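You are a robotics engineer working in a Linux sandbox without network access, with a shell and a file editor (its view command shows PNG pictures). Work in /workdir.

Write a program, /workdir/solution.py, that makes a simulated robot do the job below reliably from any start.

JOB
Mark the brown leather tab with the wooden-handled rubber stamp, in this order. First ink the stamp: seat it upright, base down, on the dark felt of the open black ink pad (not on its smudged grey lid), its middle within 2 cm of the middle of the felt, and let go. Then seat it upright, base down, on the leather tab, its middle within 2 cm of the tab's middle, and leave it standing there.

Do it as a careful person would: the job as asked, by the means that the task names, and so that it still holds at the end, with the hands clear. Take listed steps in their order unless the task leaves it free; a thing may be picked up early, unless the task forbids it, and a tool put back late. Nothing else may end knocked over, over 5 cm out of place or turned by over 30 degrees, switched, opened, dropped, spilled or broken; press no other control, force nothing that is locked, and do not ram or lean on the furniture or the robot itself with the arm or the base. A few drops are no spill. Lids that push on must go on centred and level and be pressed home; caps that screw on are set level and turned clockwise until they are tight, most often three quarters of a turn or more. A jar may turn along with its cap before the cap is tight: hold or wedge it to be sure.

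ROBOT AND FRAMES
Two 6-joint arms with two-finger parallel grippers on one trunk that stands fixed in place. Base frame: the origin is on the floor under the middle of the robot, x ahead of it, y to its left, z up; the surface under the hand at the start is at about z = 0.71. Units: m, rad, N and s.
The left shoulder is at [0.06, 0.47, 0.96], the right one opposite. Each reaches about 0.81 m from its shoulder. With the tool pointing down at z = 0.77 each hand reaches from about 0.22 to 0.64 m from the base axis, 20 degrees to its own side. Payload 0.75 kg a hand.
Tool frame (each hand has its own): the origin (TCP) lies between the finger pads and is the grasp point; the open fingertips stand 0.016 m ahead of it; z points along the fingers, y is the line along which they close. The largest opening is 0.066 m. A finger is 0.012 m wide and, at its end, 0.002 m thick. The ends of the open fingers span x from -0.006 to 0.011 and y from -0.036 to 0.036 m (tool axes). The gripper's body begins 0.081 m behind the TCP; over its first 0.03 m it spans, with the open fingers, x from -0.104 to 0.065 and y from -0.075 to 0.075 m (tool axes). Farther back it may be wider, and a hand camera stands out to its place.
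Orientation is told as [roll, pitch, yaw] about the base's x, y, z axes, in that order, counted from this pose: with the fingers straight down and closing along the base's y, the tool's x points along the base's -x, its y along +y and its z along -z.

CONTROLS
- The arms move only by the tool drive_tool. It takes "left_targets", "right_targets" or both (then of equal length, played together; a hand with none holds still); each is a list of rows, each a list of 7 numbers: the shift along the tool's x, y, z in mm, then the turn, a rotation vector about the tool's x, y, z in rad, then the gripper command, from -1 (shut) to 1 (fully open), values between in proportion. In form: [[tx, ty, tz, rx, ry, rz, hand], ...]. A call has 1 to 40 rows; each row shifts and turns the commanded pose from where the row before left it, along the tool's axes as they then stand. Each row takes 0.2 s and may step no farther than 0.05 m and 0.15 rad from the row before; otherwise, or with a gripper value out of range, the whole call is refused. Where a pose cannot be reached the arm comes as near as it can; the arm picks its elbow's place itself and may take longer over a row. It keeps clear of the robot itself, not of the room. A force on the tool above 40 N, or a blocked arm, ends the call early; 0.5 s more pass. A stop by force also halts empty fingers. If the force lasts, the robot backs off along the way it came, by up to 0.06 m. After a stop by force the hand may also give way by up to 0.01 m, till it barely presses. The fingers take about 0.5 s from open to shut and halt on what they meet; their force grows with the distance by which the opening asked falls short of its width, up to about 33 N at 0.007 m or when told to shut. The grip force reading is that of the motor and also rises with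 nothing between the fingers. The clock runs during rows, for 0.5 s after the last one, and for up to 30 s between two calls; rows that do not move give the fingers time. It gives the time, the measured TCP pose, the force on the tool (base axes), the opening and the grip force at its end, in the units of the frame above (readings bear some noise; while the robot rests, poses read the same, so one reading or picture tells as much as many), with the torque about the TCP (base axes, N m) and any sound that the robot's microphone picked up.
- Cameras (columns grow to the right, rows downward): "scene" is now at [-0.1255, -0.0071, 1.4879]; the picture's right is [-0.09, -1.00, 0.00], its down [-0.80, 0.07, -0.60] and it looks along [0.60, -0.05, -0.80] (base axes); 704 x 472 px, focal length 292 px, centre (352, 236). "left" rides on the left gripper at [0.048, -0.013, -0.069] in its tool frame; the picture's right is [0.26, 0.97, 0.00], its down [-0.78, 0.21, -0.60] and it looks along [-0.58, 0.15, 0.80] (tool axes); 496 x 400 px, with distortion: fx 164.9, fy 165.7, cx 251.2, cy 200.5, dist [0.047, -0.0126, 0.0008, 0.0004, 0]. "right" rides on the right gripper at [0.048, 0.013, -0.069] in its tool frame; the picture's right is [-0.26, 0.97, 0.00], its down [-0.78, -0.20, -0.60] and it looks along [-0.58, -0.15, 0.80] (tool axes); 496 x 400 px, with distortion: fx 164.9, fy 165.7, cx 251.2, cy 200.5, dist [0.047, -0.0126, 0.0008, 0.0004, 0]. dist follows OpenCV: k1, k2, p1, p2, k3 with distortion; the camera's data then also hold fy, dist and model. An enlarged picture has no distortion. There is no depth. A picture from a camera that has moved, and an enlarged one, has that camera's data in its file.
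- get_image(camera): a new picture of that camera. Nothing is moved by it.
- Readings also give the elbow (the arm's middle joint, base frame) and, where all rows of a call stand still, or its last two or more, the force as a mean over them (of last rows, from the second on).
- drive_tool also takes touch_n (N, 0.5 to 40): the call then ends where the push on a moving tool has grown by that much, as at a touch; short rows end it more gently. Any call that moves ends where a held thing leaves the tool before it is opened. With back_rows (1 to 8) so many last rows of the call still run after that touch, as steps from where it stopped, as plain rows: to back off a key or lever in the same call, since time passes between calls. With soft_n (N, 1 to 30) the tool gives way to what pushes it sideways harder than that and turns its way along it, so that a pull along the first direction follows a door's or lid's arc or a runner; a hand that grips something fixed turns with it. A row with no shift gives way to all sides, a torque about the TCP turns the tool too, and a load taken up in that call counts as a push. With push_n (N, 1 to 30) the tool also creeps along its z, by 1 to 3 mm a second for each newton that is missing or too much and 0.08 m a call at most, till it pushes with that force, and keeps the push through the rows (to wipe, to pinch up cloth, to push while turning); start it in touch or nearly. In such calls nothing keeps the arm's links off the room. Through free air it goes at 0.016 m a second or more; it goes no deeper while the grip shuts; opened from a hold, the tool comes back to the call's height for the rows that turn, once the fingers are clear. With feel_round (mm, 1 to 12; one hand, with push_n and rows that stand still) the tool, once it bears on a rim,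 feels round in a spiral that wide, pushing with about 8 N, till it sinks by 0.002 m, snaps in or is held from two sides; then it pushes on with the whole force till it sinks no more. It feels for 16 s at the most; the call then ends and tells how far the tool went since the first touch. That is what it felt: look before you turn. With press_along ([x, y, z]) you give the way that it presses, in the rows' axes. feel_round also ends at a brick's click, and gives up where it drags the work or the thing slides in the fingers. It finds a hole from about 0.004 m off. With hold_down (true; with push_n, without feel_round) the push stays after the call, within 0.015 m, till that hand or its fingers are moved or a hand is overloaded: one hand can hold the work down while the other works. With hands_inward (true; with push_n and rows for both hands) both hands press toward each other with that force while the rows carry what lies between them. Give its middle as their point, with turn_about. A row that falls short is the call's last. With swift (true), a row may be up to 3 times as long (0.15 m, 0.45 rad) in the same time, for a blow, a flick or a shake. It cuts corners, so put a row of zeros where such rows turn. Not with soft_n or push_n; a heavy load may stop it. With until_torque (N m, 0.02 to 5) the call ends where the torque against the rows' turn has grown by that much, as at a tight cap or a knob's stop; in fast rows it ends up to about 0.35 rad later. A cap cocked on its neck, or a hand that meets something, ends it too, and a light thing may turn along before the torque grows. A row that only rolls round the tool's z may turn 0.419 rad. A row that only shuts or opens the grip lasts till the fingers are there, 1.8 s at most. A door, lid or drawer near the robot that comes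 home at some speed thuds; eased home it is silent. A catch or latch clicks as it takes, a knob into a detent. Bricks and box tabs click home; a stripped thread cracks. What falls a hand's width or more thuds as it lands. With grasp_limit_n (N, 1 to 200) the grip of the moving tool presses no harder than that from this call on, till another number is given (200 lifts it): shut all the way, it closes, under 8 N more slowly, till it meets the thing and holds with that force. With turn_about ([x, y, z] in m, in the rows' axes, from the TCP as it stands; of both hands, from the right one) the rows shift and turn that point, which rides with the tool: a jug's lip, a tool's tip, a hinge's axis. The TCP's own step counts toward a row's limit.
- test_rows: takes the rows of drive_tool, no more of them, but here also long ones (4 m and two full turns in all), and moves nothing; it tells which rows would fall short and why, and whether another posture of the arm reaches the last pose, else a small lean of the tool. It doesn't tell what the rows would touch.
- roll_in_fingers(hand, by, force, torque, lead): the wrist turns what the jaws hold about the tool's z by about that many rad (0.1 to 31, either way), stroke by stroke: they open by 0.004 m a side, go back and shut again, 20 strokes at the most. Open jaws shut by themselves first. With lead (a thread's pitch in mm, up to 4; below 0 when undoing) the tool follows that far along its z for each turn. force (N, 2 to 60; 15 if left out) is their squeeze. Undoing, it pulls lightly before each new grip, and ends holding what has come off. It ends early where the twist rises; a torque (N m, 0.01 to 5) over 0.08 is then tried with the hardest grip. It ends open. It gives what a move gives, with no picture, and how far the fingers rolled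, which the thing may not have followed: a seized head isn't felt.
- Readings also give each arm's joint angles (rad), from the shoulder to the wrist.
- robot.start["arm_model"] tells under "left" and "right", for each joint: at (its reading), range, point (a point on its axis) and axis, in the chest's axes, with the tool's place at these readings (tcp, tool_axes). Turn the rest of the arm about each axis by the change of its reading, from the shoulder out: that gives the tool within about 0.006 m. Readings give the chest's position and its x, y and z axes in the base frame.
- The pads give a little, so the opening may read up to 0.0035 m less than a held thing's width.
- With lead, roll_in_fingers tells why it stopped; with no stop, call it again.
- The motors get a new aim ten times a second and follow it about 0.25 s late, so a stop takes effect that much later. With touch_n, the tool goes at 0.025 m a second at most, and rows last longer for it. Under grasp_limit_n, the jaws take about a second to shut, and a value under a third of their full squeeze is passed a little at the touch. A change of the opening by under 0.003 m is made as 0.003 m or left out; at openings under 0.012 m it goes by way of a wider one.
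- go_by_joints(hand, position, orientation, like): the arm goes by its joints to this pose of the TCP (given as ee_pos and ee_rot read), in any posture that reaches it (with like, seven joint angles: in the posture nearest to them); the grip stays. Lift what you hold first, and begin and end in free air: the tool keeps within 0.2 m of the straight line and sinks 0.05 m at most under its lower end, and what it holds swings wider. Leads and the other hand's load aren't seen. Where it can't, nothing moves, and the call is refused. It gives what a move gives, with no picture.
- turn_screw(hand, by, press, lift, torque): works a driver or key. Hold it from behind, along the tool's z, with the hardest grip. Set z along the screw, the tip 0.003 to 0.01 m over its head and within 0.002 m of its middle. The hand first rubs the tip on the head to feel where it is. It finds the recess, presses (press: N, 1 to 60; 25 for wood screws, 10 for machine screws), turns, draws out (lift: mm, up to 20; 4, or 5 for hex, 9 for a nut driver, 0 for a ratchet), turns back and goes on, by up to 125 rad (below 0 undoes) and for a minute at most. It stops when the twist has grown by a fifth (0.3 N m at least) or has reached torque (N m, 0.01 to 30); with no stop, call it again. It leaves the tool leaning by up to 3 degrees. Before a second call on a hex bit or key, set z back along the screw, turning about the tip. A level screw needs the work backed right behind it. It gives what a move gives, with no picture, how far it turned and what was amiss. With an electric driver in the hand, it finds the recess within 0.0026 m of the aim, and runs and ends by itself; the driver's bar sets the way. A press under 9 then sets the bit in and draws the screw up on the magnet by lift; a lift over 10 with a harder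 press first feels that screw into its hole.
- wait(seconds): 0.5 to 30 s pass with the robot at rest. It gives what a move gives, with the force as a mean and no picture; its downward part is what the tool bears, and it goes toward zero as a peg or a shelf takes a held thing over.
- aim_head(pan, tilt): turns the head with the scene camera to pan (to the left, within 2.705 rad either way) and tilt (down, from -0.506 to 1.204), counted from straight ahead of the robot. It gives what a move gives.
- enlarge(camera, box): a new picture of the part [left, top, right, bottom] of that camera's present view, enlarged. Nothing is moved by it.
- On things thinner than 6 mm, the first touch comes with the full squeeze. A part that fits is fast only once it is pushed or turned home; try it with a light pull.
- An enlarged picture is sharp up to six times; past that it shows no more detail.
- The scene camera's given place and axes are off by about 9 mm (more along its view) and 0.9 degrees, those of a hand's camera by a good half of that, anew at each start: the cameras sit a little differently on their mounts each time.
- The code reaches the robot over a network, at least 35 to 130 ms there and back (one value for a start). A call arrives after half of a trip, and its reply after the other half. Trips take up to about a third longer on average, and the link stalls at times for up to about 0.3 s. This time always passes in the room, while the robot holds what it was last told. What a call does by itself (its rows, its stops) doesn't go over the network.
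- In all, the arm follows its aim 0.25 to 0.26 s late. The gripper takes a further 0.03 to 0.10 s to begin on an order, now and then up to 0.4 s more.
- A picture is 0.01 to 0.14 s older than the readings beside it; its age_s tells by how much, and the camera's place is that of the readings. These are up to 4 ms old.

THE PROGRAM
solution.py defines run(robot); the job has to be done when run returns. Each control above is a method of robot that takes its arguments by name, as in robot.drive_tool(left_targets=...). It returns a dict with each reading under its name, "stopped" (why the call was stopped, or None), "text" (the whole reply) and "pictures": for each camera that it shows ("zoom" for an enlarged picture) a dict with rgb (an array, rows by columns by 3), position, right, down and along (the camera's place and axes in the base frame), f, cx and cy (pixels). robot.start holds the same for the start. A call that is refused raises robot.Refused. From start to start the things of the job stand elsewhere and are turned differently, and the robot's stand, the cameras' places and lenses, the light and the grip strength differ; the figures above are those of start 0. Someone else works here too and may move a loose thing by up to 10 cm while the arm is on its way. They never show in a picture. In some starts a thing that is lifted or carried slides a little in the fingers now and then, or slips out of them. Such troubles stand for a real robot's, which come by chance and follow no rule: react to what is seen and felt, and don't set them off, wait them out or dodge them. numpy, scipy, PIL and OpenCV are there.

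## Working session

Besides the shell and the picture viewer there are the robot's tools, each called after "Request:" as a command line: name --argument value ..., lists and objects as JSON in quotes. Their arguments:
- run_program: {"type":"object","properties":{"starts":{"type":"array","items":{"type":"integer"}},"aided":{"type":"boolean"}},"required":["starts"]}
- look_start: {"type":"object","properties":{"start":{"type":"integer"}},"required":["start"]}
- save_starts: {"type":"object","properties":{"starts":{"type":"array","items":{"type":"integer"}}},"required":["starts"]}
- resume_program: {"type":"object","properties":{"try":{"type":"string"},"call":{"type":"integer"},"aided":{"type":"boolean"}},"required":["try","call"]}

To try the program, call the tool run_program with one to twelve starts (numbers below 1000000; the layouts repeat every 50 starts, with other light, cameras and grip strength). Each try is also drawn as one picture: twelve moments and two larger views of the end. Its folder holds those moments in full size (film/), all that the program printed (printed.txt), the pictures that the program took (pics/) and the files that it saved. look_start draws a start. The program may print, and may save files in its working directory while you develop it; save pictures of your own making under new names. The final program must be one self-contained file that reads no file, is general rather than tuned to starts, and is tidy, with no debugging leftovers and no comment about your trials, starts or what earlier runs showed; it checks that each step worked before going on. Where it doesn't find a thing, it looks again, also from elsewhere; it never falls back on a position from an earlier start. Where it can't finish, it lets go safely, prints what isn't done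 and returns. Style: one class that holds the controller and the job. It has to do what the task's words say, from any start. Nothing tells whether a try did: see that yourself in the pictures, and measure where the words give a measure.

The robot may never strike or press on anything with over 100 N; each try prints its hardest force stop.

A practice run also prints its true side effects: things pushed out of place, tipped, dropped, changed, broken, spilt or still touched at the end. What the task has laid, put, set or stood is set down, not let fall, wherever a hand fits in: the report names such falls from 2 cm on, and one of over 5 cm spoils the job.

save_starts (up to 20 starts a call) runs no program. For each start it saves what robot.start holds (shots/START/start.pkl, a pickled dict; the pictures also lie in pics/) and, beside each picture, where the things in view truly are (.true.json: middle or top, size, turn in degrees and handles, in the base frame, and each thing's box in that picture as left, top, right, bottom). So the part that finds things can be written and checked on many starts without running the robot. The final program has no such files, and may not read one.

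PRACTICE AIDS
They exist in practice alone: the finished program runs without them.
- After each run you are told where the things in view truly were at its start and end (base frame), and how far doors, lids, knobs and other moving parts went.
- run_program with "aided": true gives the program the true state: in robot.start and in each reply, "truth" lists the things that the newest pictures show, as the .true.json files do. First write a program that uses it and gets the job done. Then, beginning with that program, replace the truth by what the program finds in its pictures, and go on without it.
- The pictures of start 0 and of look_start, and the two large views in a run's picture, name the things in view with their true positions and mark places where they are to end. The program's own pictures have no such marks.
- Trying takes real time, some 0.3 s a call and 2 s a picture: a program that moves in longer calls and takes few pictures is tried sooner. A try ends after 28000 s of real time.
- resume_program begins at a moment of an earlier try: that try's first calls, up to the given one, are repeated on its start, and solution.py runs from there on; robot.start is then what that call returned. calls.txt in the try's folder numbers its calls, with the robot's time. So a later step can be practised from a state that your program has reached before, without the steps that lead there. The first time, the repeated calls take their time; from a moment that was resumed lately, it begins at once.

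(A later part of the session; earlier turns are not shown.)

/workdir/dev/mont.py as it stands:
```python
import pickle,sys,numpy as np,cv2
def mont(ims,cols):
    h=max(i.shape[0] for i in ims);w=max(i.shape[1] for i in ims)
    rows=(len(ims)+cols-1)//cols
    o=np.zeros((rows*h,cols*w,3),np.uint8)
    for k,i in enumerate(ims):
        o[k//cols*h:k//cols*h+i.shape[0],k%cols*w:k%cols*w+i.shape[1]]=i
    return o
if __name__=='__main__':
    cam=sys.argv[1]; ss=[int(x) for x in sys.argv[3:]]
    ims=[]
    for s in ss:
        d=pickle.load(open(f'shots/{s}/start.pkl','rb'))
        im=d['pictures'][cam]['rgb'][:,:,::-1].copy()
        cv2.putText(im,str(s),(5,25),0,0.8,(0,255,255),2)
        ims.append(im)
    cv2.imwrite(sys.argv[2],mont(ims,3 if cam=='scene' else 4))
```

Request:
run_program --starts '[0,1,2,3,4,5]' --aided true

```text
start 0: the program ran to its end; ended at 65 s after 84 calls; force stops 0; side effects: none; picture: runs/005_start0/film.png
truly, at the start (base frame, m): rubber stamp middle [0.249, 0.053, 0.749], turned -90.0 degrees; ink pad top [0.331, -0.097, 0.724], turned 103.0 degrees; middle of the leather tab top [0.3, -0.318, 0.713], turned -76.0 degrees; leather tab middle [0.3, -0.318, 0.712], turned -166.0 degrees; ink pad middle [0.296, -0.105, 0.718], turned 103.0 degrees; snap tray middle [0.582, 0.074, 0.734], turned -90.0 degrees; zip bag middle [0.546, -0.141, 0.711], its own corners [[0.508, -0.179, 0.711], [0.566, -0.191, 0.711], [0.584, -0.108, 0.711], [0.525, -0.095, 0.711]], 100% lying open; zip bag middle [0.587, 0.274, 0.742], its own corners [[0.593, 0.336, 0.738], [0.532, 0.304, 0.746], [0.578, 0.215, 0.739], [0.64, 0.249, 0.745]], 100% lying open; zip bag middle [0.564, 0.31, 0.741], its own corners [[0.513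, 0.357, 0.749], [0.507, 0.272, 0.732], [0.611, 0.263, 0.747], [0.617, 0.348, 0.739]], 100% lying open
truly, at the end (base frame, m): rubber stamp middle [0.308, -0.325, 0.752], turned -164.0 degrees; ink pad top [0.331, -0.097, 0.724], turned 103.0 degrees; middle of the leather tab top [0.3, -0.318, 0.713], turned -76.0 degrees; zip bag middle [0.526, 0.373, 0.741], its own corners [[0.582, 0.384, 0.737], [0.532, 0.432, 0.746], [0.47, 0.365, 0.746], [0.524, 0.319, 0.746]], 100% lying open; leather tab middle [0.3, -0.318, 0.712], turned -166.0 degrees; zip bag middle [0.552, 0.376, 0.742], its own corners [[0.542, 0.314, 0.743], [0.605, 0.342, 0.744], [0.563, 0.436, 0.741], [0.501, 0.403, 0.751]], 100% lying open; zip bag middle [0.557, 0.454, 0.738], its own corners [[0.559, 0.393, 0.736], [0.615, 0.434, 0.738], [0.558, 0.51, 0.725], [0.503, 0.466, 0.724]], 97% lying open; zip bag middle [0.565, 0.425, 0.742], its own corners [[0.59, 0.364, 0.739], [0.63, 0.433, 0.74], [0.542, 0.483, 0.751], [0.505, 0.414, 0.751]], 100% lying open; zip bag middle [0.564, 0.31, 0.741], its own corners [[0.513, 0.357, 0.749], [0.507, 0.272, 0.732], [0.611, 0.263, 0.747], [0.617, 0.348, 0.739]], 100% lying open; zip bag middle [0.6, 0.395, 0.74], its own corners [[0.603, 0.328, 0.738], [0.665, 0.38, 0.74], [0.599, 0.459, 0.747], [0.539, 0.405, 0.741]], 100% lying open; bag wad middle [0.604, 0.414, 0.726], turned -87.0 degrees; zip bag middle [0.621, 0.451, 0.743], its own corners [[0.582, 0.492, 0.748], [0.569, 0.433, 0.743], [0.657, 0.412, 0.743], [0.67, 0.471, 0.738]], 100% lying open; zip bag middle [0.587, 0.274, 0.742], its own corners [[0.593, 0.336, 0.738], [0.532, 0.304, 0.746], [0.578, 0.215, 0.739], [0.64, 0.249, 0.745]], 100% lying open; bag wad middle [0.604, 0.336, 0.726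], turned -93.0 degrees; zip bag middle [0.636, 0.475, 0.738], its own corners [[0.609, 0.42, 0.738], [0.678, 0.43, 0.734], [0.665, 0.527, 0.744], [0.596, 0.518, 0.738]], 100% lying open; zip bag middle [0.65, 0.39, 0.741], its own corners [[0.65, 0.453, 0.737], [0.591, 0.413, 0.744], [0.647, 0.33, 0.737], [0.706, 0.37, 0.748]], 100% lying open
ink pad plan 2.6 right [ 0.  0. 13.]
  go [np.float64(6.5)] lag [-1.8  0.4  7. ]
  go [np.float64(8.2), np.float64(1.2)] lag [-4.3  0.  -0.9]
  go [np.float64(0.7)] lag [-4.8  0.5 -1. ]
   shut t 13.9 open 0.0284 32.7 knob-tcp(tool) [ 1.4 -8.4 -1. ] tilt 0 foot 0.71 F [-1.5, -2.3, 5.4]
  go [np.float64(29.1)] lag [-2.4  6.8 28. ]
   lifted t 16.1 open 0.0282 33.2 knob-tcp(tool) [ 1.9 -7.6 -1.5] tilt 3 foot 0.747 F [-2.1, -4.7, -7.7]
  go [np.float64(16.5)] lag [ 6.2  5.  22.5]
   view t 19.0 open 0.0282 32.8 knob-tcp(tool) [ 6.2 -6.7 -1. ] tilt 2 foot 0.743 F [-3.0, -2.6, -9.7]
  go [np.float64(10.8), np.float64(1.6)] lag [-3.4  3.5 15.4]
   over t 21.0 open 0.0282 32.8 knob-tcp(tool) [ 6.1 -7.1 -0.2] tilt 2 foot 0.75 F [12.6, 16.3, -4.9]
  go [np.float64(13.5), np.float64(4.3), np.float64(0.9)] lag [-4.1 -0.7 -2.1]
   low t 23.5 open 0.0282 33.2 knob-tcp(tool) [ 6.1 -7.6 -0.8] tilt 1 foot 0.733 F [1.7, 5.3, 5.2]
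   press t 26.6 open 0.0282 33.3 knob-tcp(tool) [ 5.7 -7.9 -1.1] tilt 1 foot 0.724 F [-1.4, 0.1, 7.0]
   head pan, tilt: [-0.002, 0.97] [-0.2  0.   1. ]
   loose t 27.6 open 0.0382 0.0 knob-tcp(tool) [ 5.3 -7.1 -2.2] tilt 0 foot 0.724 F [-3.1, -3.8, 3.2]
  RESULT [-4. -9. 61.] 1.0 0
leather tab plan 1.4 right [  0.  90. -90.]
  go [np.float64(6.2)] lag [ 0.3  1.9 -8.8]
  go [np.float64(3.5), np.float64(3.3), np.float64(2.8)] lag [ 3.7  5.9 -5.5]
  go [np.float64(6.5), np.float64(3.0), np.float64(3.1)] lag [ 1.9  1.5 -5.2]
   shut t 46.3 open 0.0268 32.7 knob-tcp(tool) [-1.  -4.1 -3.2] tilt 1 foot 0.724 F [0.4, -1.2, 0.9]
  go [np.float64(19.9)] lag [ 6.2  9.6 14.3]
   lifted t 48.5 open 0.0268 33.4 knob-tcp(tool) [-1.8 -2.7 -3.7] tilt 3 foot 0.76 F [-1.8, -1.9, -8.8]
  go [np.float64(5.6)] lag [ 7.   3.7 -4.6]
   view t 52.6 open 0.0268 33.2 knob-tcp(tool) [-9.8 -4.9 -2.6] tilt 3 foot 0.751 F [-7.3, -2.6, -5.1]
  go [np.float64(7.7), np.float64(0.4)] lag [-0.6  4.4 -2.9]
   over t 54.6 open 0.0268 32.7 knob-tcp(tool) [-8.9 -5.7 -2.1] tilt 4 foot 0.748 F [11.8, 5.9, -6.7]
  go [np.float64(9.2), np.float64(1.6)] lag [ -1.7  -0.2 -11.5]
   low t 56.6 open 0.0268 33.2 knob-tcp(tool) [-9.5 -6.5 -3. ] tilt 2 foot 0.721 F [3.7, 3.7, 6.7]
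   press t 59.4 open 0.0268 32.9 knob-tcp(tool) [-10.1  -6.4  -2.8] tilt 2 foot 0.713 F [1.0, 1.8, 10.7]
   head pan, tilt: [-0.002, 0.97] [-0.1  1.4  1.3]
   loose t 60.4 open 0.0376 0.0 knob-tcp(tool) [-8.4 -8.2 -2.6] tilt 0 foot 0.713 F [2.8, 3.1, 6.3]
  RESULT [ 8. -7. 62.] 2.0 0

start 1: the program ran to its end; ended at 30 s after 30 calls; force stops 0; side effects: bundle stamp tipped; picture: runs/005_start1/film.png
truly, at the start (base frame, m): rubber stamp middle [0.356, 0.182, 0.749], turned -90.0 degrees; ink pad top [0.421, -0.088, 0.724], turned 152.0 degrees; middle of the leather tab top [0.269, -0.265, 0.713], turned -132.0 degrees; leather tab middle [0.269, -0.265, 0.712], turned 138.0 degrees; ink pad middle [0.404, -0.12, 0.718], turned 152.0 degrees; snap fastener middle [0.528, -0.151, 0.712], turned -56.0 degrees; snap fastener middle [0.539, -0.168, 0.712], turned -53.0 degrees; zip bag middle [0.546, -0.091, 0.711], its own corners [[0.508, -0.129, 0.711], [0.566, -0.141, 0.711], [0.584, -0.058, 0.711], [0.525, -0.046, 0.711]], 100% lying open; snap tray middle [0.582, 0.123, 0.734], turned -90.0 degrees
truly, at the end (base frame, m): rubber stamp middle [0.305, 0.091, 0.726], turned -95.0 degrees; ink pad top [0.421, -0.088, 0.724], turned 152.0 degrees; middle of the leather tab top [0.269, -0.265, 0.713], turned -132.0 degrees; zip bag middle [0.526, 0.423, 0.741], its own corners [[0.582, 0.434, 0.737], [0.532, 0.482, 0.746], [0.47, 0.414, 0.746], [0.524, 0.369, 0.746]], 100% lying open; zip bag middle [0.552, 0.426, 0.742], its own corners [[0.542, 0.364, 0.743], [0.605, 0.392, 0.744], [0.563, 0.486, 0.741], [0.501, 0.453, 0.751]], 100% lying open; zip bag middle [0.564, 0.36, 0.741], its own corners [[0.513, 0.407, 0.749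], [0.507, 0.322, 0.732], [0.611, 0.313, 0.747], [0.618, 0.398, 0.739]], 100% lying open; zip bag middle [0.565, 0.475, 0.742], its own corners [[0.59, 0.414, 0.739], [0.63, 0.482, 0.74], [0.542, 0.533, 0.751], [0.505, 0.464, 0.751]], 100% lying open; leather tab middle [0.269, -0.265, 0.712], turned 138.0 degrees; zip bag middle [0.557, 0.504, 0.738], its own corners [[0.559, 0.442, 0.736], [0.615, 0.484, 0.738], [0.558, 0.56, 0.725], [0.503, 0.516, 0.724]], 97% lying open; zip bag middle [0.6, 0.445, 0.74], its own corners [[0.603, 0.378, 0.738], [0.665, 0.43, 0.74], [0.599, 0.509, 0.747], [0.539, 0.455, 0.741]], 100% lying open; zip bag middle [0.587, 0.324, 0.742], its own corners [[0.593, 0.386, 0.738], [0.532, 0.354, 0.746], [0.578, 0.264, 0.739], [0.64, 0.299, 0.745]], 100% lying open; bag wad middle [0.604, 0.386, 0.726], turned -93.0 degrees; bag wad middle [0.604, 0.464, 0.726], turned -87.0 degrees; zip bag middle [0.621, 0.501, 0.743], its own corners [[0.582, 0.542, 0.748], [0.569, 0.483, 0.743], [0.657, 0.462, 0.743], [0.67, 0.521, 0.738]], 100% lying open; zip bag middle [0.65, 0.439, 0.741], its own corners [[0.65, 0.502, 0.737], [0.591, 0.463, 0.744], [0.647, 0.38, 0.737], [0.706, 0.42, 0.748]], 100% lying open; zip bag middle [0.648, 0.367, 0.74], its own corners [[0.584, 0.391, 0.744], [0.598, 0.322, 0.743], [0.707, 0.343, 0.737], [0.692, 0.41, 0.752]], 100% lying open
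ink pad plan 6.7 left [  24. -120.   62.]
  go [np.float64(6.4)] lag [-1.4  2.5 -7.3]
  go [np.float64(2.7), np.float64(3.9), np.float64(1.8)] lag [ 3.7  0.1 -3.3]
  go [np.float64(1.7)] lag [ 3.3  0.2 -5. ]
   shut t 18.2 open 0.0297 32.8 knob-tcp(tool) [0.5 1.6 0.7] tilt 0 foot 0.71 F [-11.9, 7.3, 3.4]
  go [np.float64(16.7)] lag [ 7.2 -1.4 12.7]
   lifted t 21.1 open 0.026 33.2 knob-tcp(tool) [ 4.3  0.3 17.4] tilt 5 foot 0.728 F [-2.0, -0.4, -10.0]
  STOP stopped in row 7 (left hand): the held thing left the tool; the commanded pose is now the measured one
  go [np.float64(76.4)] lag [-0.7 -1.4 -5.6]
   view t 25.2 open 0.0 25.3 knob-tcp(tool) [178.8 -22.9  19.6] tilt 89 foot 0.709 F [-11.8, 18.2, 2.0]
LOST (array([0.283, 0.092, 0.726]), np.float64(-1.6580627893946132), {'name': 'rubber stamp', 'centre': [0.305, 0.091, 0.726], 'size': [0.062, 0.032, 0.078], 'yaw': -95.0, 'tilt': 89, 'foot_top_z': [0.709, 0.742], 'handles': [[0.283, 0.092, 0.726]]})

start 2: the program ran to its end; ended at 67 s after 79 calls; force stops 0; side effects: none; picture: runs/005_start2/film.png
truly, at the start (base frame, m): rubber stamp middle [0.33, 0.252, 0.749], turned -90.0 degrees; ink pad top [0.326, -0.029, 0.724], turned 34.0 degrees; middle of the leather tab top [0.241, -0.121, 0.713], turned 87.0 degrees; snap tray middle [0.582, 0.173, 0.734], turned -90.0 degrees; ink pad middle [0.306, 0.001, 0.718], turned 34.0 degrees; leather tab middle [0.241, -0.121, 0.712], turned -3.0 degrees; zip bag middle [0.587, 0.374, 0.742], its own corners [[0.593, 0.436, 0.738], [0.532, 0.404, 0.746], [0.578, 0.314, 0.739], [0.64, 0.349, 0.745]], 100% lying open; zip bag middle [0.564, 0.41, 0.741], its own corners [[0.513, 0.457, 0.749], [0.507, 0.372, 0.732], [0.611, 0.363, 0.747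], [0.618, 0.448, 0.739]], 100% lying open; zip bag middle [0.546, -0.041, 0.711], its own corners [[0.508, -0.079, 0.711], [0.566, -0.091, 0.711], [0.584, -0.008, 0.711], [0.525, 0.004, 0.711]], 100% lying open; zip bag middle [0.526, 0.473, 0.741], its own corners [[0.582, 0.484, 0.737], [0.532, 0.532, 0.746], [0.47, 0.464, 0.746], [0.524, 0.419, 0.746]], 100% lying open; zip bag middle [0.645, 0.375, 0.741], its own corners [[0.689, 0.413, 0.734], [0.62, 0.428, 0.739], [0.601, 0.34, 0.749], [0.671, 0.327, 0.753]], 100% lying open; zip bag middle [0.552, 0.476, 0.742], its own corners [[0.542, 0.414, 0.743], [0.605, 0.442, 0.744], [0.563, 0.536, 0.741], [0.501, 0.503, 0.751]], 100% lying open; bag wad middle [0.604, 0.436, 0.726], turned -93.0 degrees; zip bag middle [0.648, 0.417, 0.74], its own corners [[0.584, 0.441, 0.744], [0.598, 0.372, 0.743], [0.707, 0.393, 0.737], [0.692, 0.46, 0.752]], 100% lying open; zip bag middle [0.6, 0.495, 0.74], its own corners [[0.603, 0.428, 0.738], [0.665, 0.48, 0.74], [0.599, 0.559, 0.747], [0.539, 0.505, 0.741]], 100% lying open; zip bag middle [0.698, 0.4, 0.742], its own corners [[0.678, 0.451, 0.749], [0.644, 0.4, 0.739], [0.713, 0.353, 0.747], [0.747, 0.403, 0.75]], 100% lying open
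truly, at the end (base frame, m): rubber stamp middle [0.239, -0.118, 0.752], turned 177.0 degrees; ink pad top [0.326, -0.029, 0.724], turned 34.0 degrees; middle of the leather tab top [0.241, -0.121, 0.713], turned 87.0 degrees; zip bag middle [0.526, 0.473, 0.741], its own corners [[0.582, 0.484, 0.737], [0.532, 0.532, 0.746], [0.47, 0.464, 0.746], [0.524, 0.419, 0.746]], 100% lying open; zip bag middle [0.552, 0.476, 0.742], its own corners [[0.542, 0.414, 0.743], [0.605, 0.442, 0.744], [0.563, 0.536, 0.741], [0.501, 0.503, 0.751]], 100% lying open; zip bag middle [0.564, 0.41, 0.741], its own corners [[0.513, 0.457, 0.749], [0.507, 0.372, 0.732], [0.611, 0.363, 0.747], [0.618, 0.448, 0.739]], 100% lying open; zip bag middle [0.565, 0.525, 0.742], its own corners [[0.59, 0.464, 0.739], [0.63, 0.532, 0.74], [0.542, 0.583, 0.751], [0.505, 0.514, 0.751]], 100% lying open; zip bag middle [0.587, 0.374, 0.742], its own corners [[0.593, 0.436, 0.738], [0.532, 0.404, 0.746], [0.578, 0.314, 0.739], [0.64, 0.349, 0.745]], 100% lying open; zip bag middle [0.557, 0.554, 0.738], its own corners [[0.559, 0.492, 0.736], [0.615, 0.534, 0.738], [0.558, 0.61, 0.725], [0.503, 0.566, 0.724]], 97% lying open; zip bag middle [0.6, 0.495, 0.74], its own corners [[0.603, 0.428, 0.738], [0.665, 0.48, 0.74], [0.599, 0.559, 0.747], [0.539, 0.505, 0.741]], 100% lying open; bag wad middle [0.604, 0.436, 0.726], turned -93.0 degrees; bag wad middle [0.604, 0.514, 0.726], turned -87.0 degrees; zip bag middle [0.648, 0.417, 0.74], its own corners [[0.584, 0.441, 0.744], [0.598, 0.372, 0.743], [0.707, 0.393, 0.737], [0.692, 0.46, 0.752]], 100% lying open; zip bag middle [0.622, 0.551, 0.743], its own corners [[0.582, 0.592, 0.748], [0.569, 0.533, 0.743], [0.657, 0.512, 0.743], [0.67, 0.571, 0.738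]], 100% lying open; zip bag middle [0.645, 0.375, 0.741], its own corners [[0.689, 0.413, 0.734], [0.62, 0.428, 0.739], [0.601, 0.34, 0.749], [0.671, 0.327, 0.753]], 100% lying open; zip bag middle [0.65, 0.489, 0.741], its own corners [[0.65, 0.552, 0.737], [0.591, 0.513, 0.744], [0.647, 0.43, 0.737], [0.706, 0.47, 0.748]], 100% lying open
ink pad plan 1.4 left [  0. -30. -56.]
  go [np.float64(9.1)] lag [-2.8  1.9 -3. ]
  go [np.float64(5.0), np.float64(0.5)] lag [-2.9  3.5 -7.3]
  go [np.float64(1.3)] lag [-4.1  4.1 -7.2]
   shut t 13.8 open 0.0278 32.5 knob-tcp(tool) [ 0.9  1.9 -0.9] tilt 0 foot 0.71 F [-0.1, -0.2, 6.0]
  go [np.float64(16.3)] lag [ 4.4 -2.4  8.7]
   lifted t 16.2 open 0.0278 33.1 knob-tcp(tool) [ 0.6  1.4 -0.3] tilt 1 foot 0.746 F [-1.9, 1.7, -11.1]
  go [np.float64(3.8)] lag [-2.  -1.6 -2.3]
   view t 19.6 open 0.0278 33.3 knob-tcp(tool) [2.8 2.1 0.2] tilt 1 foot 0.749 F [-9.4, 16.5, 2.1]
  go [np.float64(1.5)] lag [-3.1 -2.5 -1.8]
   over t 21.1 open 0.0278 33.2 knob-tcp(tool) [ 2.   2.  -0.4] tilt 0 foot 0.749 F [-11.9, 24.1, 0.6]
  go [np.float64(3.2), np.float64(3.3), np.float64(6.1)] lag [-0.7 -2.3  5.2]
   low t 24.8 open 0.0278 33.2 knob-tcp(tool) [ 2.4  2.1 -0.6] tilt 1 foot 0.727 F [-8.9, 17.7, -1.7]
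   press t 27.8 open 0.0278 33.0 knob-tcp(tool) [ 3.1  2.2 -0.4] tilt 0 foot 0.724 F [-5.6, 9.2, 8.1]
   head pan, tilt: [0.0, 0.97] [ 0.  -1.2  0.5]
   loose t 29.6 open 0.0377 0.0 knob-tcp(tool) [ 2.3  2.  -0.4] tilt 0 foot 0.724 F [6.6, -12.0, 0.7]
  RESULT [ 2.  1. 61.] -1.0 0
leather tab plan 3.9 right [  0.  30. -36.]
  go [np.float64(6.4)] lag [-1.  -1.  -4.2]
  go [np.float64(5.9), np.float64(1.2)] lag [-0.8 -4.1 -9. ]
  go [np.float64(1.8)] lag [-1.7 -5.5 -9.7]
   shut t 46.9 open 0.0281 33.1 knob-tcp(tool) [ 1.7  1.6 -0.4] tilt 0 foot 0.724 F [3.1, 6.1, 10.4]
  go [np.float64(29.7)] lag [ 2.2  3.9 18.6]
   lifted t 49.3 open 0.0281 32.9 knob-tcp(tool) [ 1.6  1.8 -0.9] tilt 3 foot 0.762 F [0.7, 1.2, -8.8]
  go [np.float64(8.7)] lag [ 2.2  1.9 11.4]
   view t 52.1 open 0.0281 33.0 knob-tcp(tool) [ 2.8  0.  -0.2] tilt 3 foot 0.747 F [1.6, 3.3, -9.8]
  go [np.float64(4.4), np.float64(1.6)] lag [-1.   1.5  6.6]
   over t 54.3 open 0.0281 33.0 knob-tcp(tool) [3.3 0.6 0.2] tilt 3 foot 0.751 F [7.8, 13.0, -5.8]
  go [np.float64(15.3), np.float64(0.9)] lag [-3.4 -4.4 -7.7]
   low t 56.5 open 0.0281 33.4 knob-tcp(tool) [ 2.1 -0.1 -0.4] tilt 1 foot 0.722 F [2.3, 1.5, 6.2]
   press t 59.5 open 0.0281 33.5 knob-tcp(tool) [ 2.6  0.5 -0.6] tilt 0 foot 0.713 F [2.4, 2.6, 8.5]
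   head pan, tilt: [0.0, 0.97] [ 0.5  2.2 -0.2]
   loose t 60.6 open 0.038 0.0 knob-tcp(tool) [ 1.9  2.2 -2. ] tilt 0 foot 0.713 F [0.0, 0.3, 4.8]
  RESULT [-2.  3. 62.] 0.0 0

start 3: the program ran to its end; ended at 67 s after 84 calls; force stops 0; side effects: none; picture: runs/005_start3/film.png
truly, at the start (base frame, m): rubber stamp middle [0.325, 0.162, 0.749], turned -90.0 degrees; ink pad top [0.469, -0.123, 0.724], turned -59.0 degrees; middle of the leather tab top [0.469, -0.28, 0.713], turned 68.0 degrees; leather tab middle [0.469, -0.28, 0.712], turned -22.0 degrees; ink pad middle [0.5, -0.104, 0.718], turned -59.0 degrees; zip bag middle [0.646, -0.091, 0.711], its own corners [[0.608, -0.129, 0.711], [0.666, -0.141, 0.711], [0.684, -0.058, 0.711], [0.625, -0.046, 0.711]], 100% lying open; snap tray middle [0.682, 0.123, 0.734], turned -90.0 degrees
truly, at the end (base frame, m): rubber stamp middle [0.473, -0.274, 0.752], turned -22.0 degrees; ink pad top [0.469, -0.123, 0.724], turned -59.0 degrees; middle of the leather tab top [0.469, -0.28, 0.713], turned 68.0 degrees; leather tab middle [0.469, -0.28, 0.712], turned -22.0 degrees; zip bag middle [0.626, 0.423, 0.741], its own corners [[0.682, 0.433, 0.737], [0.632, 0.482, 0.746], [0.57, 0.414, 0.746], [0.624, 0.368, 0.746]], 100% lying open; zip bag middle [0.652, 0.426, 0.742], its own corners [[0.642, 0.364, 0.743], [0.705, 0.392, 0.744], [0.663, 0.485, 0.741], [0.601, 0.453, 0.751]], 100% lying open; zip bag middle [0.664, 0.36, 0.741], its own corners [[0.613, 0.407, 0.749], [0.607, 0.322, 0.732], [0.711, 0.313, 0.747], [0.718, 0.397, 0.739]], 100% lying open; zip bag middle [0.657, 0.504, 0.738], its own corners [[0.659, 0.442, 0.736], [0.715, 0.484, 0.738], [0.658, 0.56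, 0.725], [0.603, 0.516, 0.724]], 97% lying open; zip bag middle [0.665, 0.475, 0.742], its own corners [[0.69, 0.414, 0.739], [0.73, 0.482, 0.74], [0.642, 0.533, 0.751], [0.605, 0.464, 0.751]], 100% lying open; zip bag middle [0.687, 0.324, 0.742], its own corners [[0.693, 0.386, 0.738], [0.632, 0.354, 0.746], [0.678, 0.264, 0.739], [0.74, 0.299, 0.745]], 100% lying open; zip bag middle [0.7, 0.445, 0.74], its own corners [[0.703, 0.378, 0.738], [0.765, 0.43, 0.74], [0.699, 0.509, 0.747], [0.639, 0.455, 0.741]], 100% lying open; ink pad middle [0.5, -0.104, 0.718], turned -59.0 degrees; bag wad middle [0.704, 0.386, 0.726], turned -93.0 degrees; bag wad middle [0.704, 0.464, 0.726], turned -87.0 degrees; zip bag middle [0.721, 0.501, 0.743], its own corners [[0.682, 0.542, 0.748], [0.669, 0.483, 0.743], [0.757, 0.462, 0.743], [0.77, 0.521, 0.738]], 100% lying open
ink pad plan 7.3 right [32. 60. 31.]
  go [np.float64(7.1)] lag [-4.   0.1  1.3]
  go [np.float64(6.5), np.float64(0.1)] lag [-4.6 -0.7 -5.2]
  go [np.float64(2.8), np.float64(3.6), np.float64(1.2)] lag [-2.3  0.3  0.4]
   shut t 16.0 open 0.0278 33.2 knob-tcp(tool) [ 1.4  7.  -1.7] tilt 4 foot 0.71 F [3.9, 9.4, 4.3]
  go [np.float64(33.8)] lag [-1.   6.4 27.5]
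   lifted t 18.4 open 0.0278 33.0 knob-tcp(tool) [ 1.2  7.5 -1.5] tilt 3 foot 0.752 F [-2.9, -8.6, -6.1]
  go [np.float64(15.9)] lag [ 6.9  2.  22.8]
   view t 22.2 open 0.0278 33.1 knob-tcp(tool) [ 3.9 -2.1 -2.4] tilt 4 foot 0.741 F [-2.0, -0.1, -9.2]
  go [np.float64(8.8), np.float64(2.0)] lag [ 3.9 -0.9 15.9]
   over t 24.2 open 0.0278 33.0 knob-tcp(tool) [ 5.  -2.7 -2.1] tilt 4 foot 0.748 F [16.6, 10.7, -7.2]
  go [np.float64(18.0), np.float64(5.8), np.float64(1.0)] lag [-2.7 -2.7 -6.8]
   low t 26.7 open 0.0278 32.9 knob-tcp(tool) [ 6.4 -3.  -2.3] tilt 6 foot 0.73 F [4.1, 2.1, 5.2]
   press t 29.6 open 0.0278 32.6 knob-tcp(tool) [ 6.7 -3.2 -2. ] tilt 6 foot 0.724 F [1.6, 0.4, 8.8]
   head pan, tilt: [0.0, 0.97] [1.7 0.7 3.5]
   loose t 30.4 open 0.038 0.2 knob-tcp(tool) [ 4.3 -7.5 -2.1] tilt 0 foot 0.724 F [0.6, 0.8, 4.8]
  RESULT [ 8. -5. 61.] 1.0 0
leather tab plan 0.4 right [ 0. 15. 36.]
  go [np.float64(6.1)] lag [ 2.6  2.4 -1.3]
  go [np.float64(6.7), np.float64(1.2)] lag [ 1.3  0.3 -6.4]
  go [np.float64(2.4), np.float64(2.3), np.float64(3.2)] lag [3.4 0.6 0.5]
   shut t 48.3 open 0.0271 32.7 knob-tcp(tool) [-3.2  4.9 -3.3] tilt 0 foot 0.724 F [1.4, 2.9, 3.5]
  go [np.float64(23.0)] lag [ 7.6  5.6 22.3]
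   lifted t 50.5 open 0.0271 33.6 knob-tcp(tool) [-2.8  4.9 -4.1] tilt 2 foot 0.762 F [-1.4, 0.1, -9.0]
  go [np.float64(16.1)] lag [10.3  3.5 19.2]
   view t 53.1 open 0.0271 33.0 knob-tcp(tool) [-6.   2.6 -3.3] tilt 2 foot 0.746 F [-2.2, 0.7, -9.7]
  go [np.float64(8.5), np.float64(0.5)] lag [ 5.5  1.  12. ]
   over t 55.1 open 0.0271 33.4 knob-tcp(tool) [-5.8  2.5 -2.9] tilt 1 foot 0.751 F [16.3, 8.8, -6.8]
  go [np.float64(18.5), np.float64(0.8)] lag [ 0.2 -0.9 -6.1]
   low t 57.0 open 0.0271 33.4 knob-tcp(tool) [-6.1  1.9 -2.9] tilt 3 foot 0.722 F [3.6, 1.7, 4.4]
   press t 59.9 open 0.0271 32.5 knob-tcp(tool) [-5.6  1.5 -3.5] tilt 2 foot 0.713 F [0.6, -0.6, 8.7]
   head pan, tilt: [0.0, 0.97] [1.7 0.8 0.7]
   loose t 60.9 open 0.0382 0.1 knob-tcp(tool) [-6.4  1.1 -4.3] tilt 0 foot 0.713 F [-0.5, 0.1, 4.7]
  RESULT [ 4.  6. 62.] 0.0 0

start 4: the program ran to its end; ended at 66 s after 81 calls; force stops 0; side effects: none; picture: runs/005_start4/film.png
truly, at the start (base frame, m): rubber stamp middle [0.322, 0.129, 0.749], turned -90.0 degrees; ink pad top [0.322, 0.024, 0.724], turned -163.0 degrees; middle of the leather tab top [0.32, -0.175, 0.713], turned 152.0 degrees; leather tab middle [0.32, -0.175, 0.712], turned 62.0 degrees; ink pad middle [0.333, -0.011, 0.718], turned -163.0 degrees; snap fastener middle [0.578, -0.151, 0.712], turned -56.0 degrees; snap fastener middle [0.599, -0.151, 0.712], turned -85.0 degrees; snap tray middle [0.632, 0.123, 0.734], turned -90.0 degrees; zip bag middle [0.596, -0.091, 0.711], its own corners [[0.558, -0.129, 0.711], [0.616, -0.141, 0.711], [0.634, -0.058, 0.711], [0.575, -0.046, 0.711]], 100% lying open; zip bag middle [0.637, 0.324, 0.742], its own corners [[0.643, 0.386, 0.738], [0.582,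 0.354, 0.746], [0.628, 0.264, 0.739], [0.69, 0.299, 0.745]], 100% lying open; zip bag middle [0.614, 0.36, 0.741], its own corners [[0.563, 0.407, 0.749], [0.557, 0.322, 0.732], [0.661, 0.313, 0.747], [0.668, 0.397, 0.739]], 100% lying open; zip bag middle [0.576, 0.423, 0.741], its own corners [[0.632, 0.433, 0.737], [0.582, 0.482, 0.746], [0.52, 0.414, 0.746], [0.574, 0.369, 0.746]], 100% lying open; zip bag middle [0.602, 0.426, 0.742], its own corners [[0.592, 0.364, 0.743], [0.655, 0.392, 0.744], [0.613, 0.485, 0.741], [0.551, 0.453, 0.751]], 100% lying open; zip bag middle [0.694, 0.325, 0.741], its own corners [[0.739, 0.363, 0.734], [0.67, 0.378, 0.739], [0.651, 0.29, 0.749], [0.721, 0.277, 0.753]], 100% lying open; bag wad middle [0.654, 0.386, 0.726], turned -93.0 degrees; zip bag middle [0.698, 0.367, 0.74], its own corners [[0.634, 0.391, 0.744], [0.648, 0.322, 0.743], [0.757, 0.343, 0.737], [0.742, 0.41, 0.752]], 100% lying open
truly, at the end (base frame, m): rubber stamp middle [0.317, -0.174, 0.752], turned -117.0 degrees; ink pad top [0.322, 0.024, 0.724], turned -162.0 degrees; middle of the leather tab top [0.32, -0.175, 0.713], turned 152.0 degrees; zip bag middle [0.576, 0.423, 0.741], its own corners [[0.632, 0.433, 0.737], [0.582, 0.482, 0.746], [0.52, 0.414, 0.746], [0.574, 0.369, 0.746]], 100% lying open; zip bag middle [0.602, 0.426, 0.742], its own corners [[0.592, 0.364, 0.743], [0.655, 0.392, 0.744], [0.613, 0.485, 0.741], [0.551, 0.453, 0.751]], 100% lying open; zip bag middle [0.614, 0.36, 0.741], its own corners [[0.563, 0.407, 0.749], [0.557, 0.322, 0.732], [0.661, 0.313, 0.747], [0.668, 0.397, 0.739]], 100% lying open; zip bag middle [0.615, 0.475, 0.742], its own corners [[0.64, 0.414, 0.739], [0.68, 0.482, 0.74], [0.592, 0.533, 0.751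], [0.555, 0.464, 0.751]], 100% lying open; zip bag middle [0.607, 0.504, 0.738], its own corners [[0.609, 0.442, 0.736], [0.665, 0.484, 0.738], [0.608, 0.56, 0.725], [0.553, 0.516, 0.724]], 97% lying open; leather tab middle [0.32, -0.175, 0.712], turned 62.0 degrees; zip bag middle [0.65, 0.445, 0.74], its own corners [[0.653, 0.378, 0.738], [0.715, 0.43, 0.74], [0.649, 0.509, 0.747], [0.589, 0.455, 0.741]], 100% lying open; zip bag middle [0.637, 0.324, 0.742], its own corners [[0.643, 0.386, 0.738], [0.582, 0.354, 0.746], [0.628, 0.264, 0.739], [0.69, 0.299, 0.745]], 100% lying open; bag wad middle [0.654, 0.386, 0.726], turned -93.0 degrees; bag wad middle [0.654, 0.464, 0.726], turned -87.0 degrees; zip bag middle [0.671, 0.501, 0.743], its own corners [[0.632, 0.542, 0.748], [0.619, 0.483, 0.743], [0.707, 0.462, 0.743], [0.72, 0.521, 0.738]], 100% lying open; zip bag middle [0.7, 0.439, 0.741], its own corners [[0.7, 0.502, 0.737], [0.641, 0.463, 0.744], [0.697, 0.38, 0.737], [0.756, 0.42, 0.748]], 100% lying open; plastic basin middle [0.685, 0.424, 0.728], turned -90.0 degrees
ink pad plan 0.7 left [  0. -15. -73.]
  go [np.float64(6.1)] lag [-2.   1.  -5.8]
  go [np.float64(2.3), np.float64(1.6)] lag [-1.4  3.9 -6.2]
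  go [np.float64(0.9)] lag [-1.8  3.6 -7. ]
   shut t 13.8 open 0.0279 32.7 knob-tcp(tool) [ 1.2 -4.1  0. ] tilt 0 foot 0.71 F [0.9, -2.2, 6.5]
  go [np.float64(20.3)] lag [ 4.1 -3.3 11.5]
   lifted t 16.0 open 0.0285 33.4 knob-tcp(tool) [-0.4 -3.5  2.3] tilt 1 foot 0.746 F [-1.9, 0.9, -9.0]
  go [np.float64(4.9)] lag [-3.  -1.8 -3. ]
   view t 19.8 open 0.0285 32.8 knob-tcp(tool) [-2.  -0.4  1.8] tilt 3 foot 0.747 F [-11.1, 23.5, 1.3]
  go [np.float64(17.4), np.float64(5.4)] lag [ 3.  -5.1 14.9]
   over t 22.6 open 0.0285 32.8 knob-tcp(tool) [-2.   0.4  1.7] tilt 4 foot 0.75 F [-2.6, 2.8, -7.1]
  go [np.float64(20.1), np.float64(4.0), np.float64(1.2)] lag [-4.4  0.3 -6.9]
   low t 25.1 open 0.0285 32.8 knob-tcp(tool) [-1.9  0.1  1.7] tilt 2 foot 0.731 F [2.5, -3.4, 4.4]
   press t 28.0 open 0.0285 33.2 knob-tcp(tool) [-2.1 -0.2  2.1] tilt 2 foot 0.724 F [3.6, -4.1, 8.2]
   head pan, tilt: [-0.002, 0.972] [ 1.1 -0.9  2.1]
   loose t 29.1 open 0.0384 0.1 knob-tcp(tool) [-1.   0.6  0. ] tilt 0 foot 0.724 F [-1.9, 4.4, 3.2]
  RESULT [ 1. -1. 61.] 1.0 0
leather tab plan 1.1 right [ 8. 45. 44.]
  go [np.float64(5.3)] lag [-2.  -0.6  0.4]
  go [np.float64(8.2), np.float64(1.4)] lag [-0.5 -2.5 -7.2]
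  go [np.float64(1.4)] lag [ 0.6 -2.5 -8.1]
   shut t 45.4 open 0.0276 32.7 knob-tcp(tool) [-0.1 -2.2 -1.2] tilt 1 foot 0.724 F [-7.1, -12.3, 3.9]
  go [np.float64(27.2)] lag [ 1.2  7.1 21.7]
   lifted t 47.6 open 0.0279 32.4 knob-tcp(tool) [-1.1 -1.9  0. ] tilt 2 foot 0.758 F [0.0, -0.8, -9.2]
  go [np.float64(9.8)] lag [ 4.5  5.3 12.3]
   view t 50.5 open 0.0279 33.2 knob-tcp(tool) [ 2.  -0.9 -0.4] tilt 5 foot 0.744 F [-1.9, -0.8, -9.1]
  go [np.float64(7.2), np.float64(2.5)] lag [0.3 0.9 4.3]
   over t 53.2 open 0.0279 33.3 knob-tcp(tool) [ 1.8 -0.2  0.2] tilt 5 foot 0.748 F [8.5, 9.4, -4.2]
  go [np.float64(12.4), np.float64(1.1)] lag [-3.5 -0.9 -7.4]
   low t 55.2 open 0.0279 32.7 knob-tcp(tool) [2.2 0.1 0.2] tilt 4 foot 0.72 F [2.9, 2.3, 4.8]
   press t 58.1 open 0.0279 32.8 knob-tcp(tool) [ 1.7  0.7 -0.5] tilt 4 foot 0.713 F [1.0, -0.1, 8.5]
   head pan, tilt: [-0.002, 0.972] [1.7 1.7 2. ]
   loose t 59.1 open 0.0378 0.1 knob-tcp(tool) [ 0.3  4.2 -0.2] tilt 0 foot 0.713 F [2.3, 1.1, 4.3]
  RESULT [-3.  1. 62.] 1.0 0

start 5: the program ran to its end; ended at 76 s after 90 calls; force stops 0; side effects: none; picture: runs/005_start5/film.png
truly, at the start (base frame, m): rubber stamp middle [0.463, 0.221, 0.749], turned -90.0 degrees; ink pad top [0.507, -0.029, 0.724], turned 144.0 degrees; middle of the leather tab top [0.52, -0.22, 0.713], turned 24.0 degrees; leather tab middle [0.52, -0.22, 0.712], turned -66.0 degrees; ink pad middle [0.486, -0.058, 0.718], turned 144.0 degrees; zip bag middle [0.746, -0.091, 0.711], its own corners [[0.708, -0.129, 0.711], [0.766, -0.141, 0.711], [0.784, -0.058, 0.711], [0.725, -0.046, 0.711]], 100% lying open
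truly, at the end (base frame, m): rubber stamp middle [0.522, -0.219, 0.752], turned -66.0 degrees; ink pad top [0.507, -0.029, 0.724], turned 144.0 degrees; middle of the leather tab top [0.521, -0.22, 0.713], turned 25.0 degrees; leather tab middle [0.521, -0.22, 0.712], turned -65.0 degrees; zip bag middle [0.726, 0.423, 0.741], its own corners [[0.782, 0.433, 0.737], [0.732, 0.481, 0.746], [0.67, 0.414, 0.746], [0.724, 0.368, 0.746]], 100% lying open
o [np.float64(5.2)] lag [-1.8  1.1 -8.1]
  go [np.float64(2.0)] lag [-0.8  2.7 -8.7]
  go [np.float64(2.4), np.float64(2.8), np.float64(2.8)] lag [-0.5  3.9  1.2]
   shut t 16.6 open 0.0269 23.6 knob-tcp(tool) [-2.9 -0.2 -1.8] tilt 1 foot 0.71 F [4.3, -2.8, 0.3]
  go [np.float64(11.2)] lag [ 6.6 -0.2 14. ]
   lifted t 18.9 open 0.0269 23.5 knob-tcp(tool) [-2.7 -0.4 -2.9] tilt 1 foot 0.745 F [-1.1, -0.4, -9.9]
  go [np.float64(5.3)] lag [ 0.  -2.6 -4.7]
   view t 22.1 open 0.0269 24.3 knob-tcp(tool) [-1.3  0.5 -1.7] tilt 2 foot 0.749 F [-10.5, 15.3, 3.1]
  go [np.float64(5.0), np.float64(0.7)] lag [ 0.6 -0.3 -4.7]
   over t 24.4 open 0.0269 23.6 knob-tcp(tool) [-1.3  0.5 -2.6] tilt 2 foot 0.749 F [-21.8, 24.7, 2.2]
  go [np.float64(5.0), np.float64(6.8), np.float64(8.1)] lag [ 1.1 -1.9  2.2]
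   low t 27.8 open 0.0269 23.8 knob-tcp(tool) [-0.9  1.3 -2.6] tilt 3 foot 0.736 F [-17.5, 19.9, 0.1]
   press t 30.7 open 0.0269 24.1 knob-tcp(tool) [-0.9  1.  -2.4] tilt 2 foot 0.724 F [-10.5, 14.0, 8.9]
   head pan, tilt: [-0.002, 0.97] [ 3.6 -2.9  0.2]
   loose t 32.2 open 0.0379 0.1 knob-tcp(tool) [-1.9  2.1 -4.1] tilt 0 foot 0.724 F [14.5, -15.9, -1.7]
  RESULT [ 5. -1. 61.] 1.0 0
  STOP head pan, tilt: [-0.002, 0.97]
leather tab plan 2.8 right [ 16.  45. -31.]
  go [np.float64(6.1)] lag [-1.2 -0.8 -6.1]
  go [np.float64(4.0), np.float64(4.4), np.float64(4.9)] lag [-0.9  1.1  3.3]
  go [np.float64(7.2), np.float64(4.7), np.float64(10.6)] lag [-0.2  3.   7. ]
   shut t 53.5 open 0.0269 23.7 knob-tcp(tool) [-3.   1.2 -3.1] tilt 0 foot 0.724 F [-3.1, -3.5, -0.4]
  go [np.float64(19.1)] lag [ 2.9  3.1 24.4]
   lifted t 55.8 open 0.0269 23.9 knob-tcp(tool) [-3.2  1.  -3.1] tilt 1 foot 0.763 F [-1.5, -2.4, -7.6]
  go [np.float64(18.5)] lag [ 7.   3.5 22.7]
   view t 58.9 open 0.0269 23.7 knob-tcp(tool) [-2.5  1.2 -4.1] tilt 1 foot 0.747 F [-0.9, -0.1, -8.8]
  go [np.float64(9.0), np.float64(2.0)] lag [ 3.   3.1 12. ]
   over t 61.8 open 0.0269 24.2 knob-tcp(tool) [-2.5  1.5 -4.3] tilt 1 foot 0.754 F [10.3, 5.8, -5.1]
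  go [np.float64(20.1), np.float64(2.3), np.float64(5.1)] lag [1.1 1.3 3. ]
   low t 65.6 open 0.0269 23.3 knob-tcp(tool) [-2.   1.6 -4.3] tilt 1 foot 0.719 F [-5.3, -3.7, -1.1]
   press t 68.5 open 0.0269 24.0 knob-tcp(tool) [-1.4  1.8 -4.6] tilt 1 foot 0.713 F [-6.3, -4.3, 8.1]
   head pan, tilt: [-0.002, 0.97] [ 1.4 -0.7 -1. ]
   loose t 70.3 open 0.0377 0.0 knob-tcp(tool) [-2.2  1.9 -4.3] tilt 0 foot 0.713 F [0.6, 0.5, 0.3]
  RESULT [ 1.  1. 62.] 0.0 0
```

```bash
cd /workdir; cat > dev/show.py <<'E'
import sys,pickle,cv2,numpy as np
sys.path.insert(0,'/workdir/dev')
from mont import mont
def load(run):
    L=pickle.load(open(f'/workdir/runs/{run}/log.pkl','rb'))
    for e in L:
        if 'pic' in e: e['pic']['rgb']=cv2.imdecode(e['pic']['png'],1)
    return L
if __name__=='__main__':
    out,cols,sc=sys.argv[1],int(sys.argv[2]),float(sys.argv[3]); ims=[]
    for a in sys.argv[4:]:
        run,tags=a.split(':'); tags=tags.split(',')
        for i,e in enumerate(load(run)):
            if 'pic' in e and (e['tag'] in tags or str(i) in tags):
                im=cv2.resize(e['pic']['rgb'][:,:,::-1],None,fx=sc,fy=sc,interpolation=cv2.INTER_AREA).copy()
                cv2.putText(im,f"{run} {i} {e['tag']}",(3,14),0,0.45,(0,255,255),1); ims.append(im)
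    cv2.imwrite(out,mont(ims,cols))
E
python3 dev/show.py dev/m1.png 4 0.8 005_start1:near,shut,lifted,view 005_start3:view,over,after 005_start5:view,low
```

```text
(no output)
```

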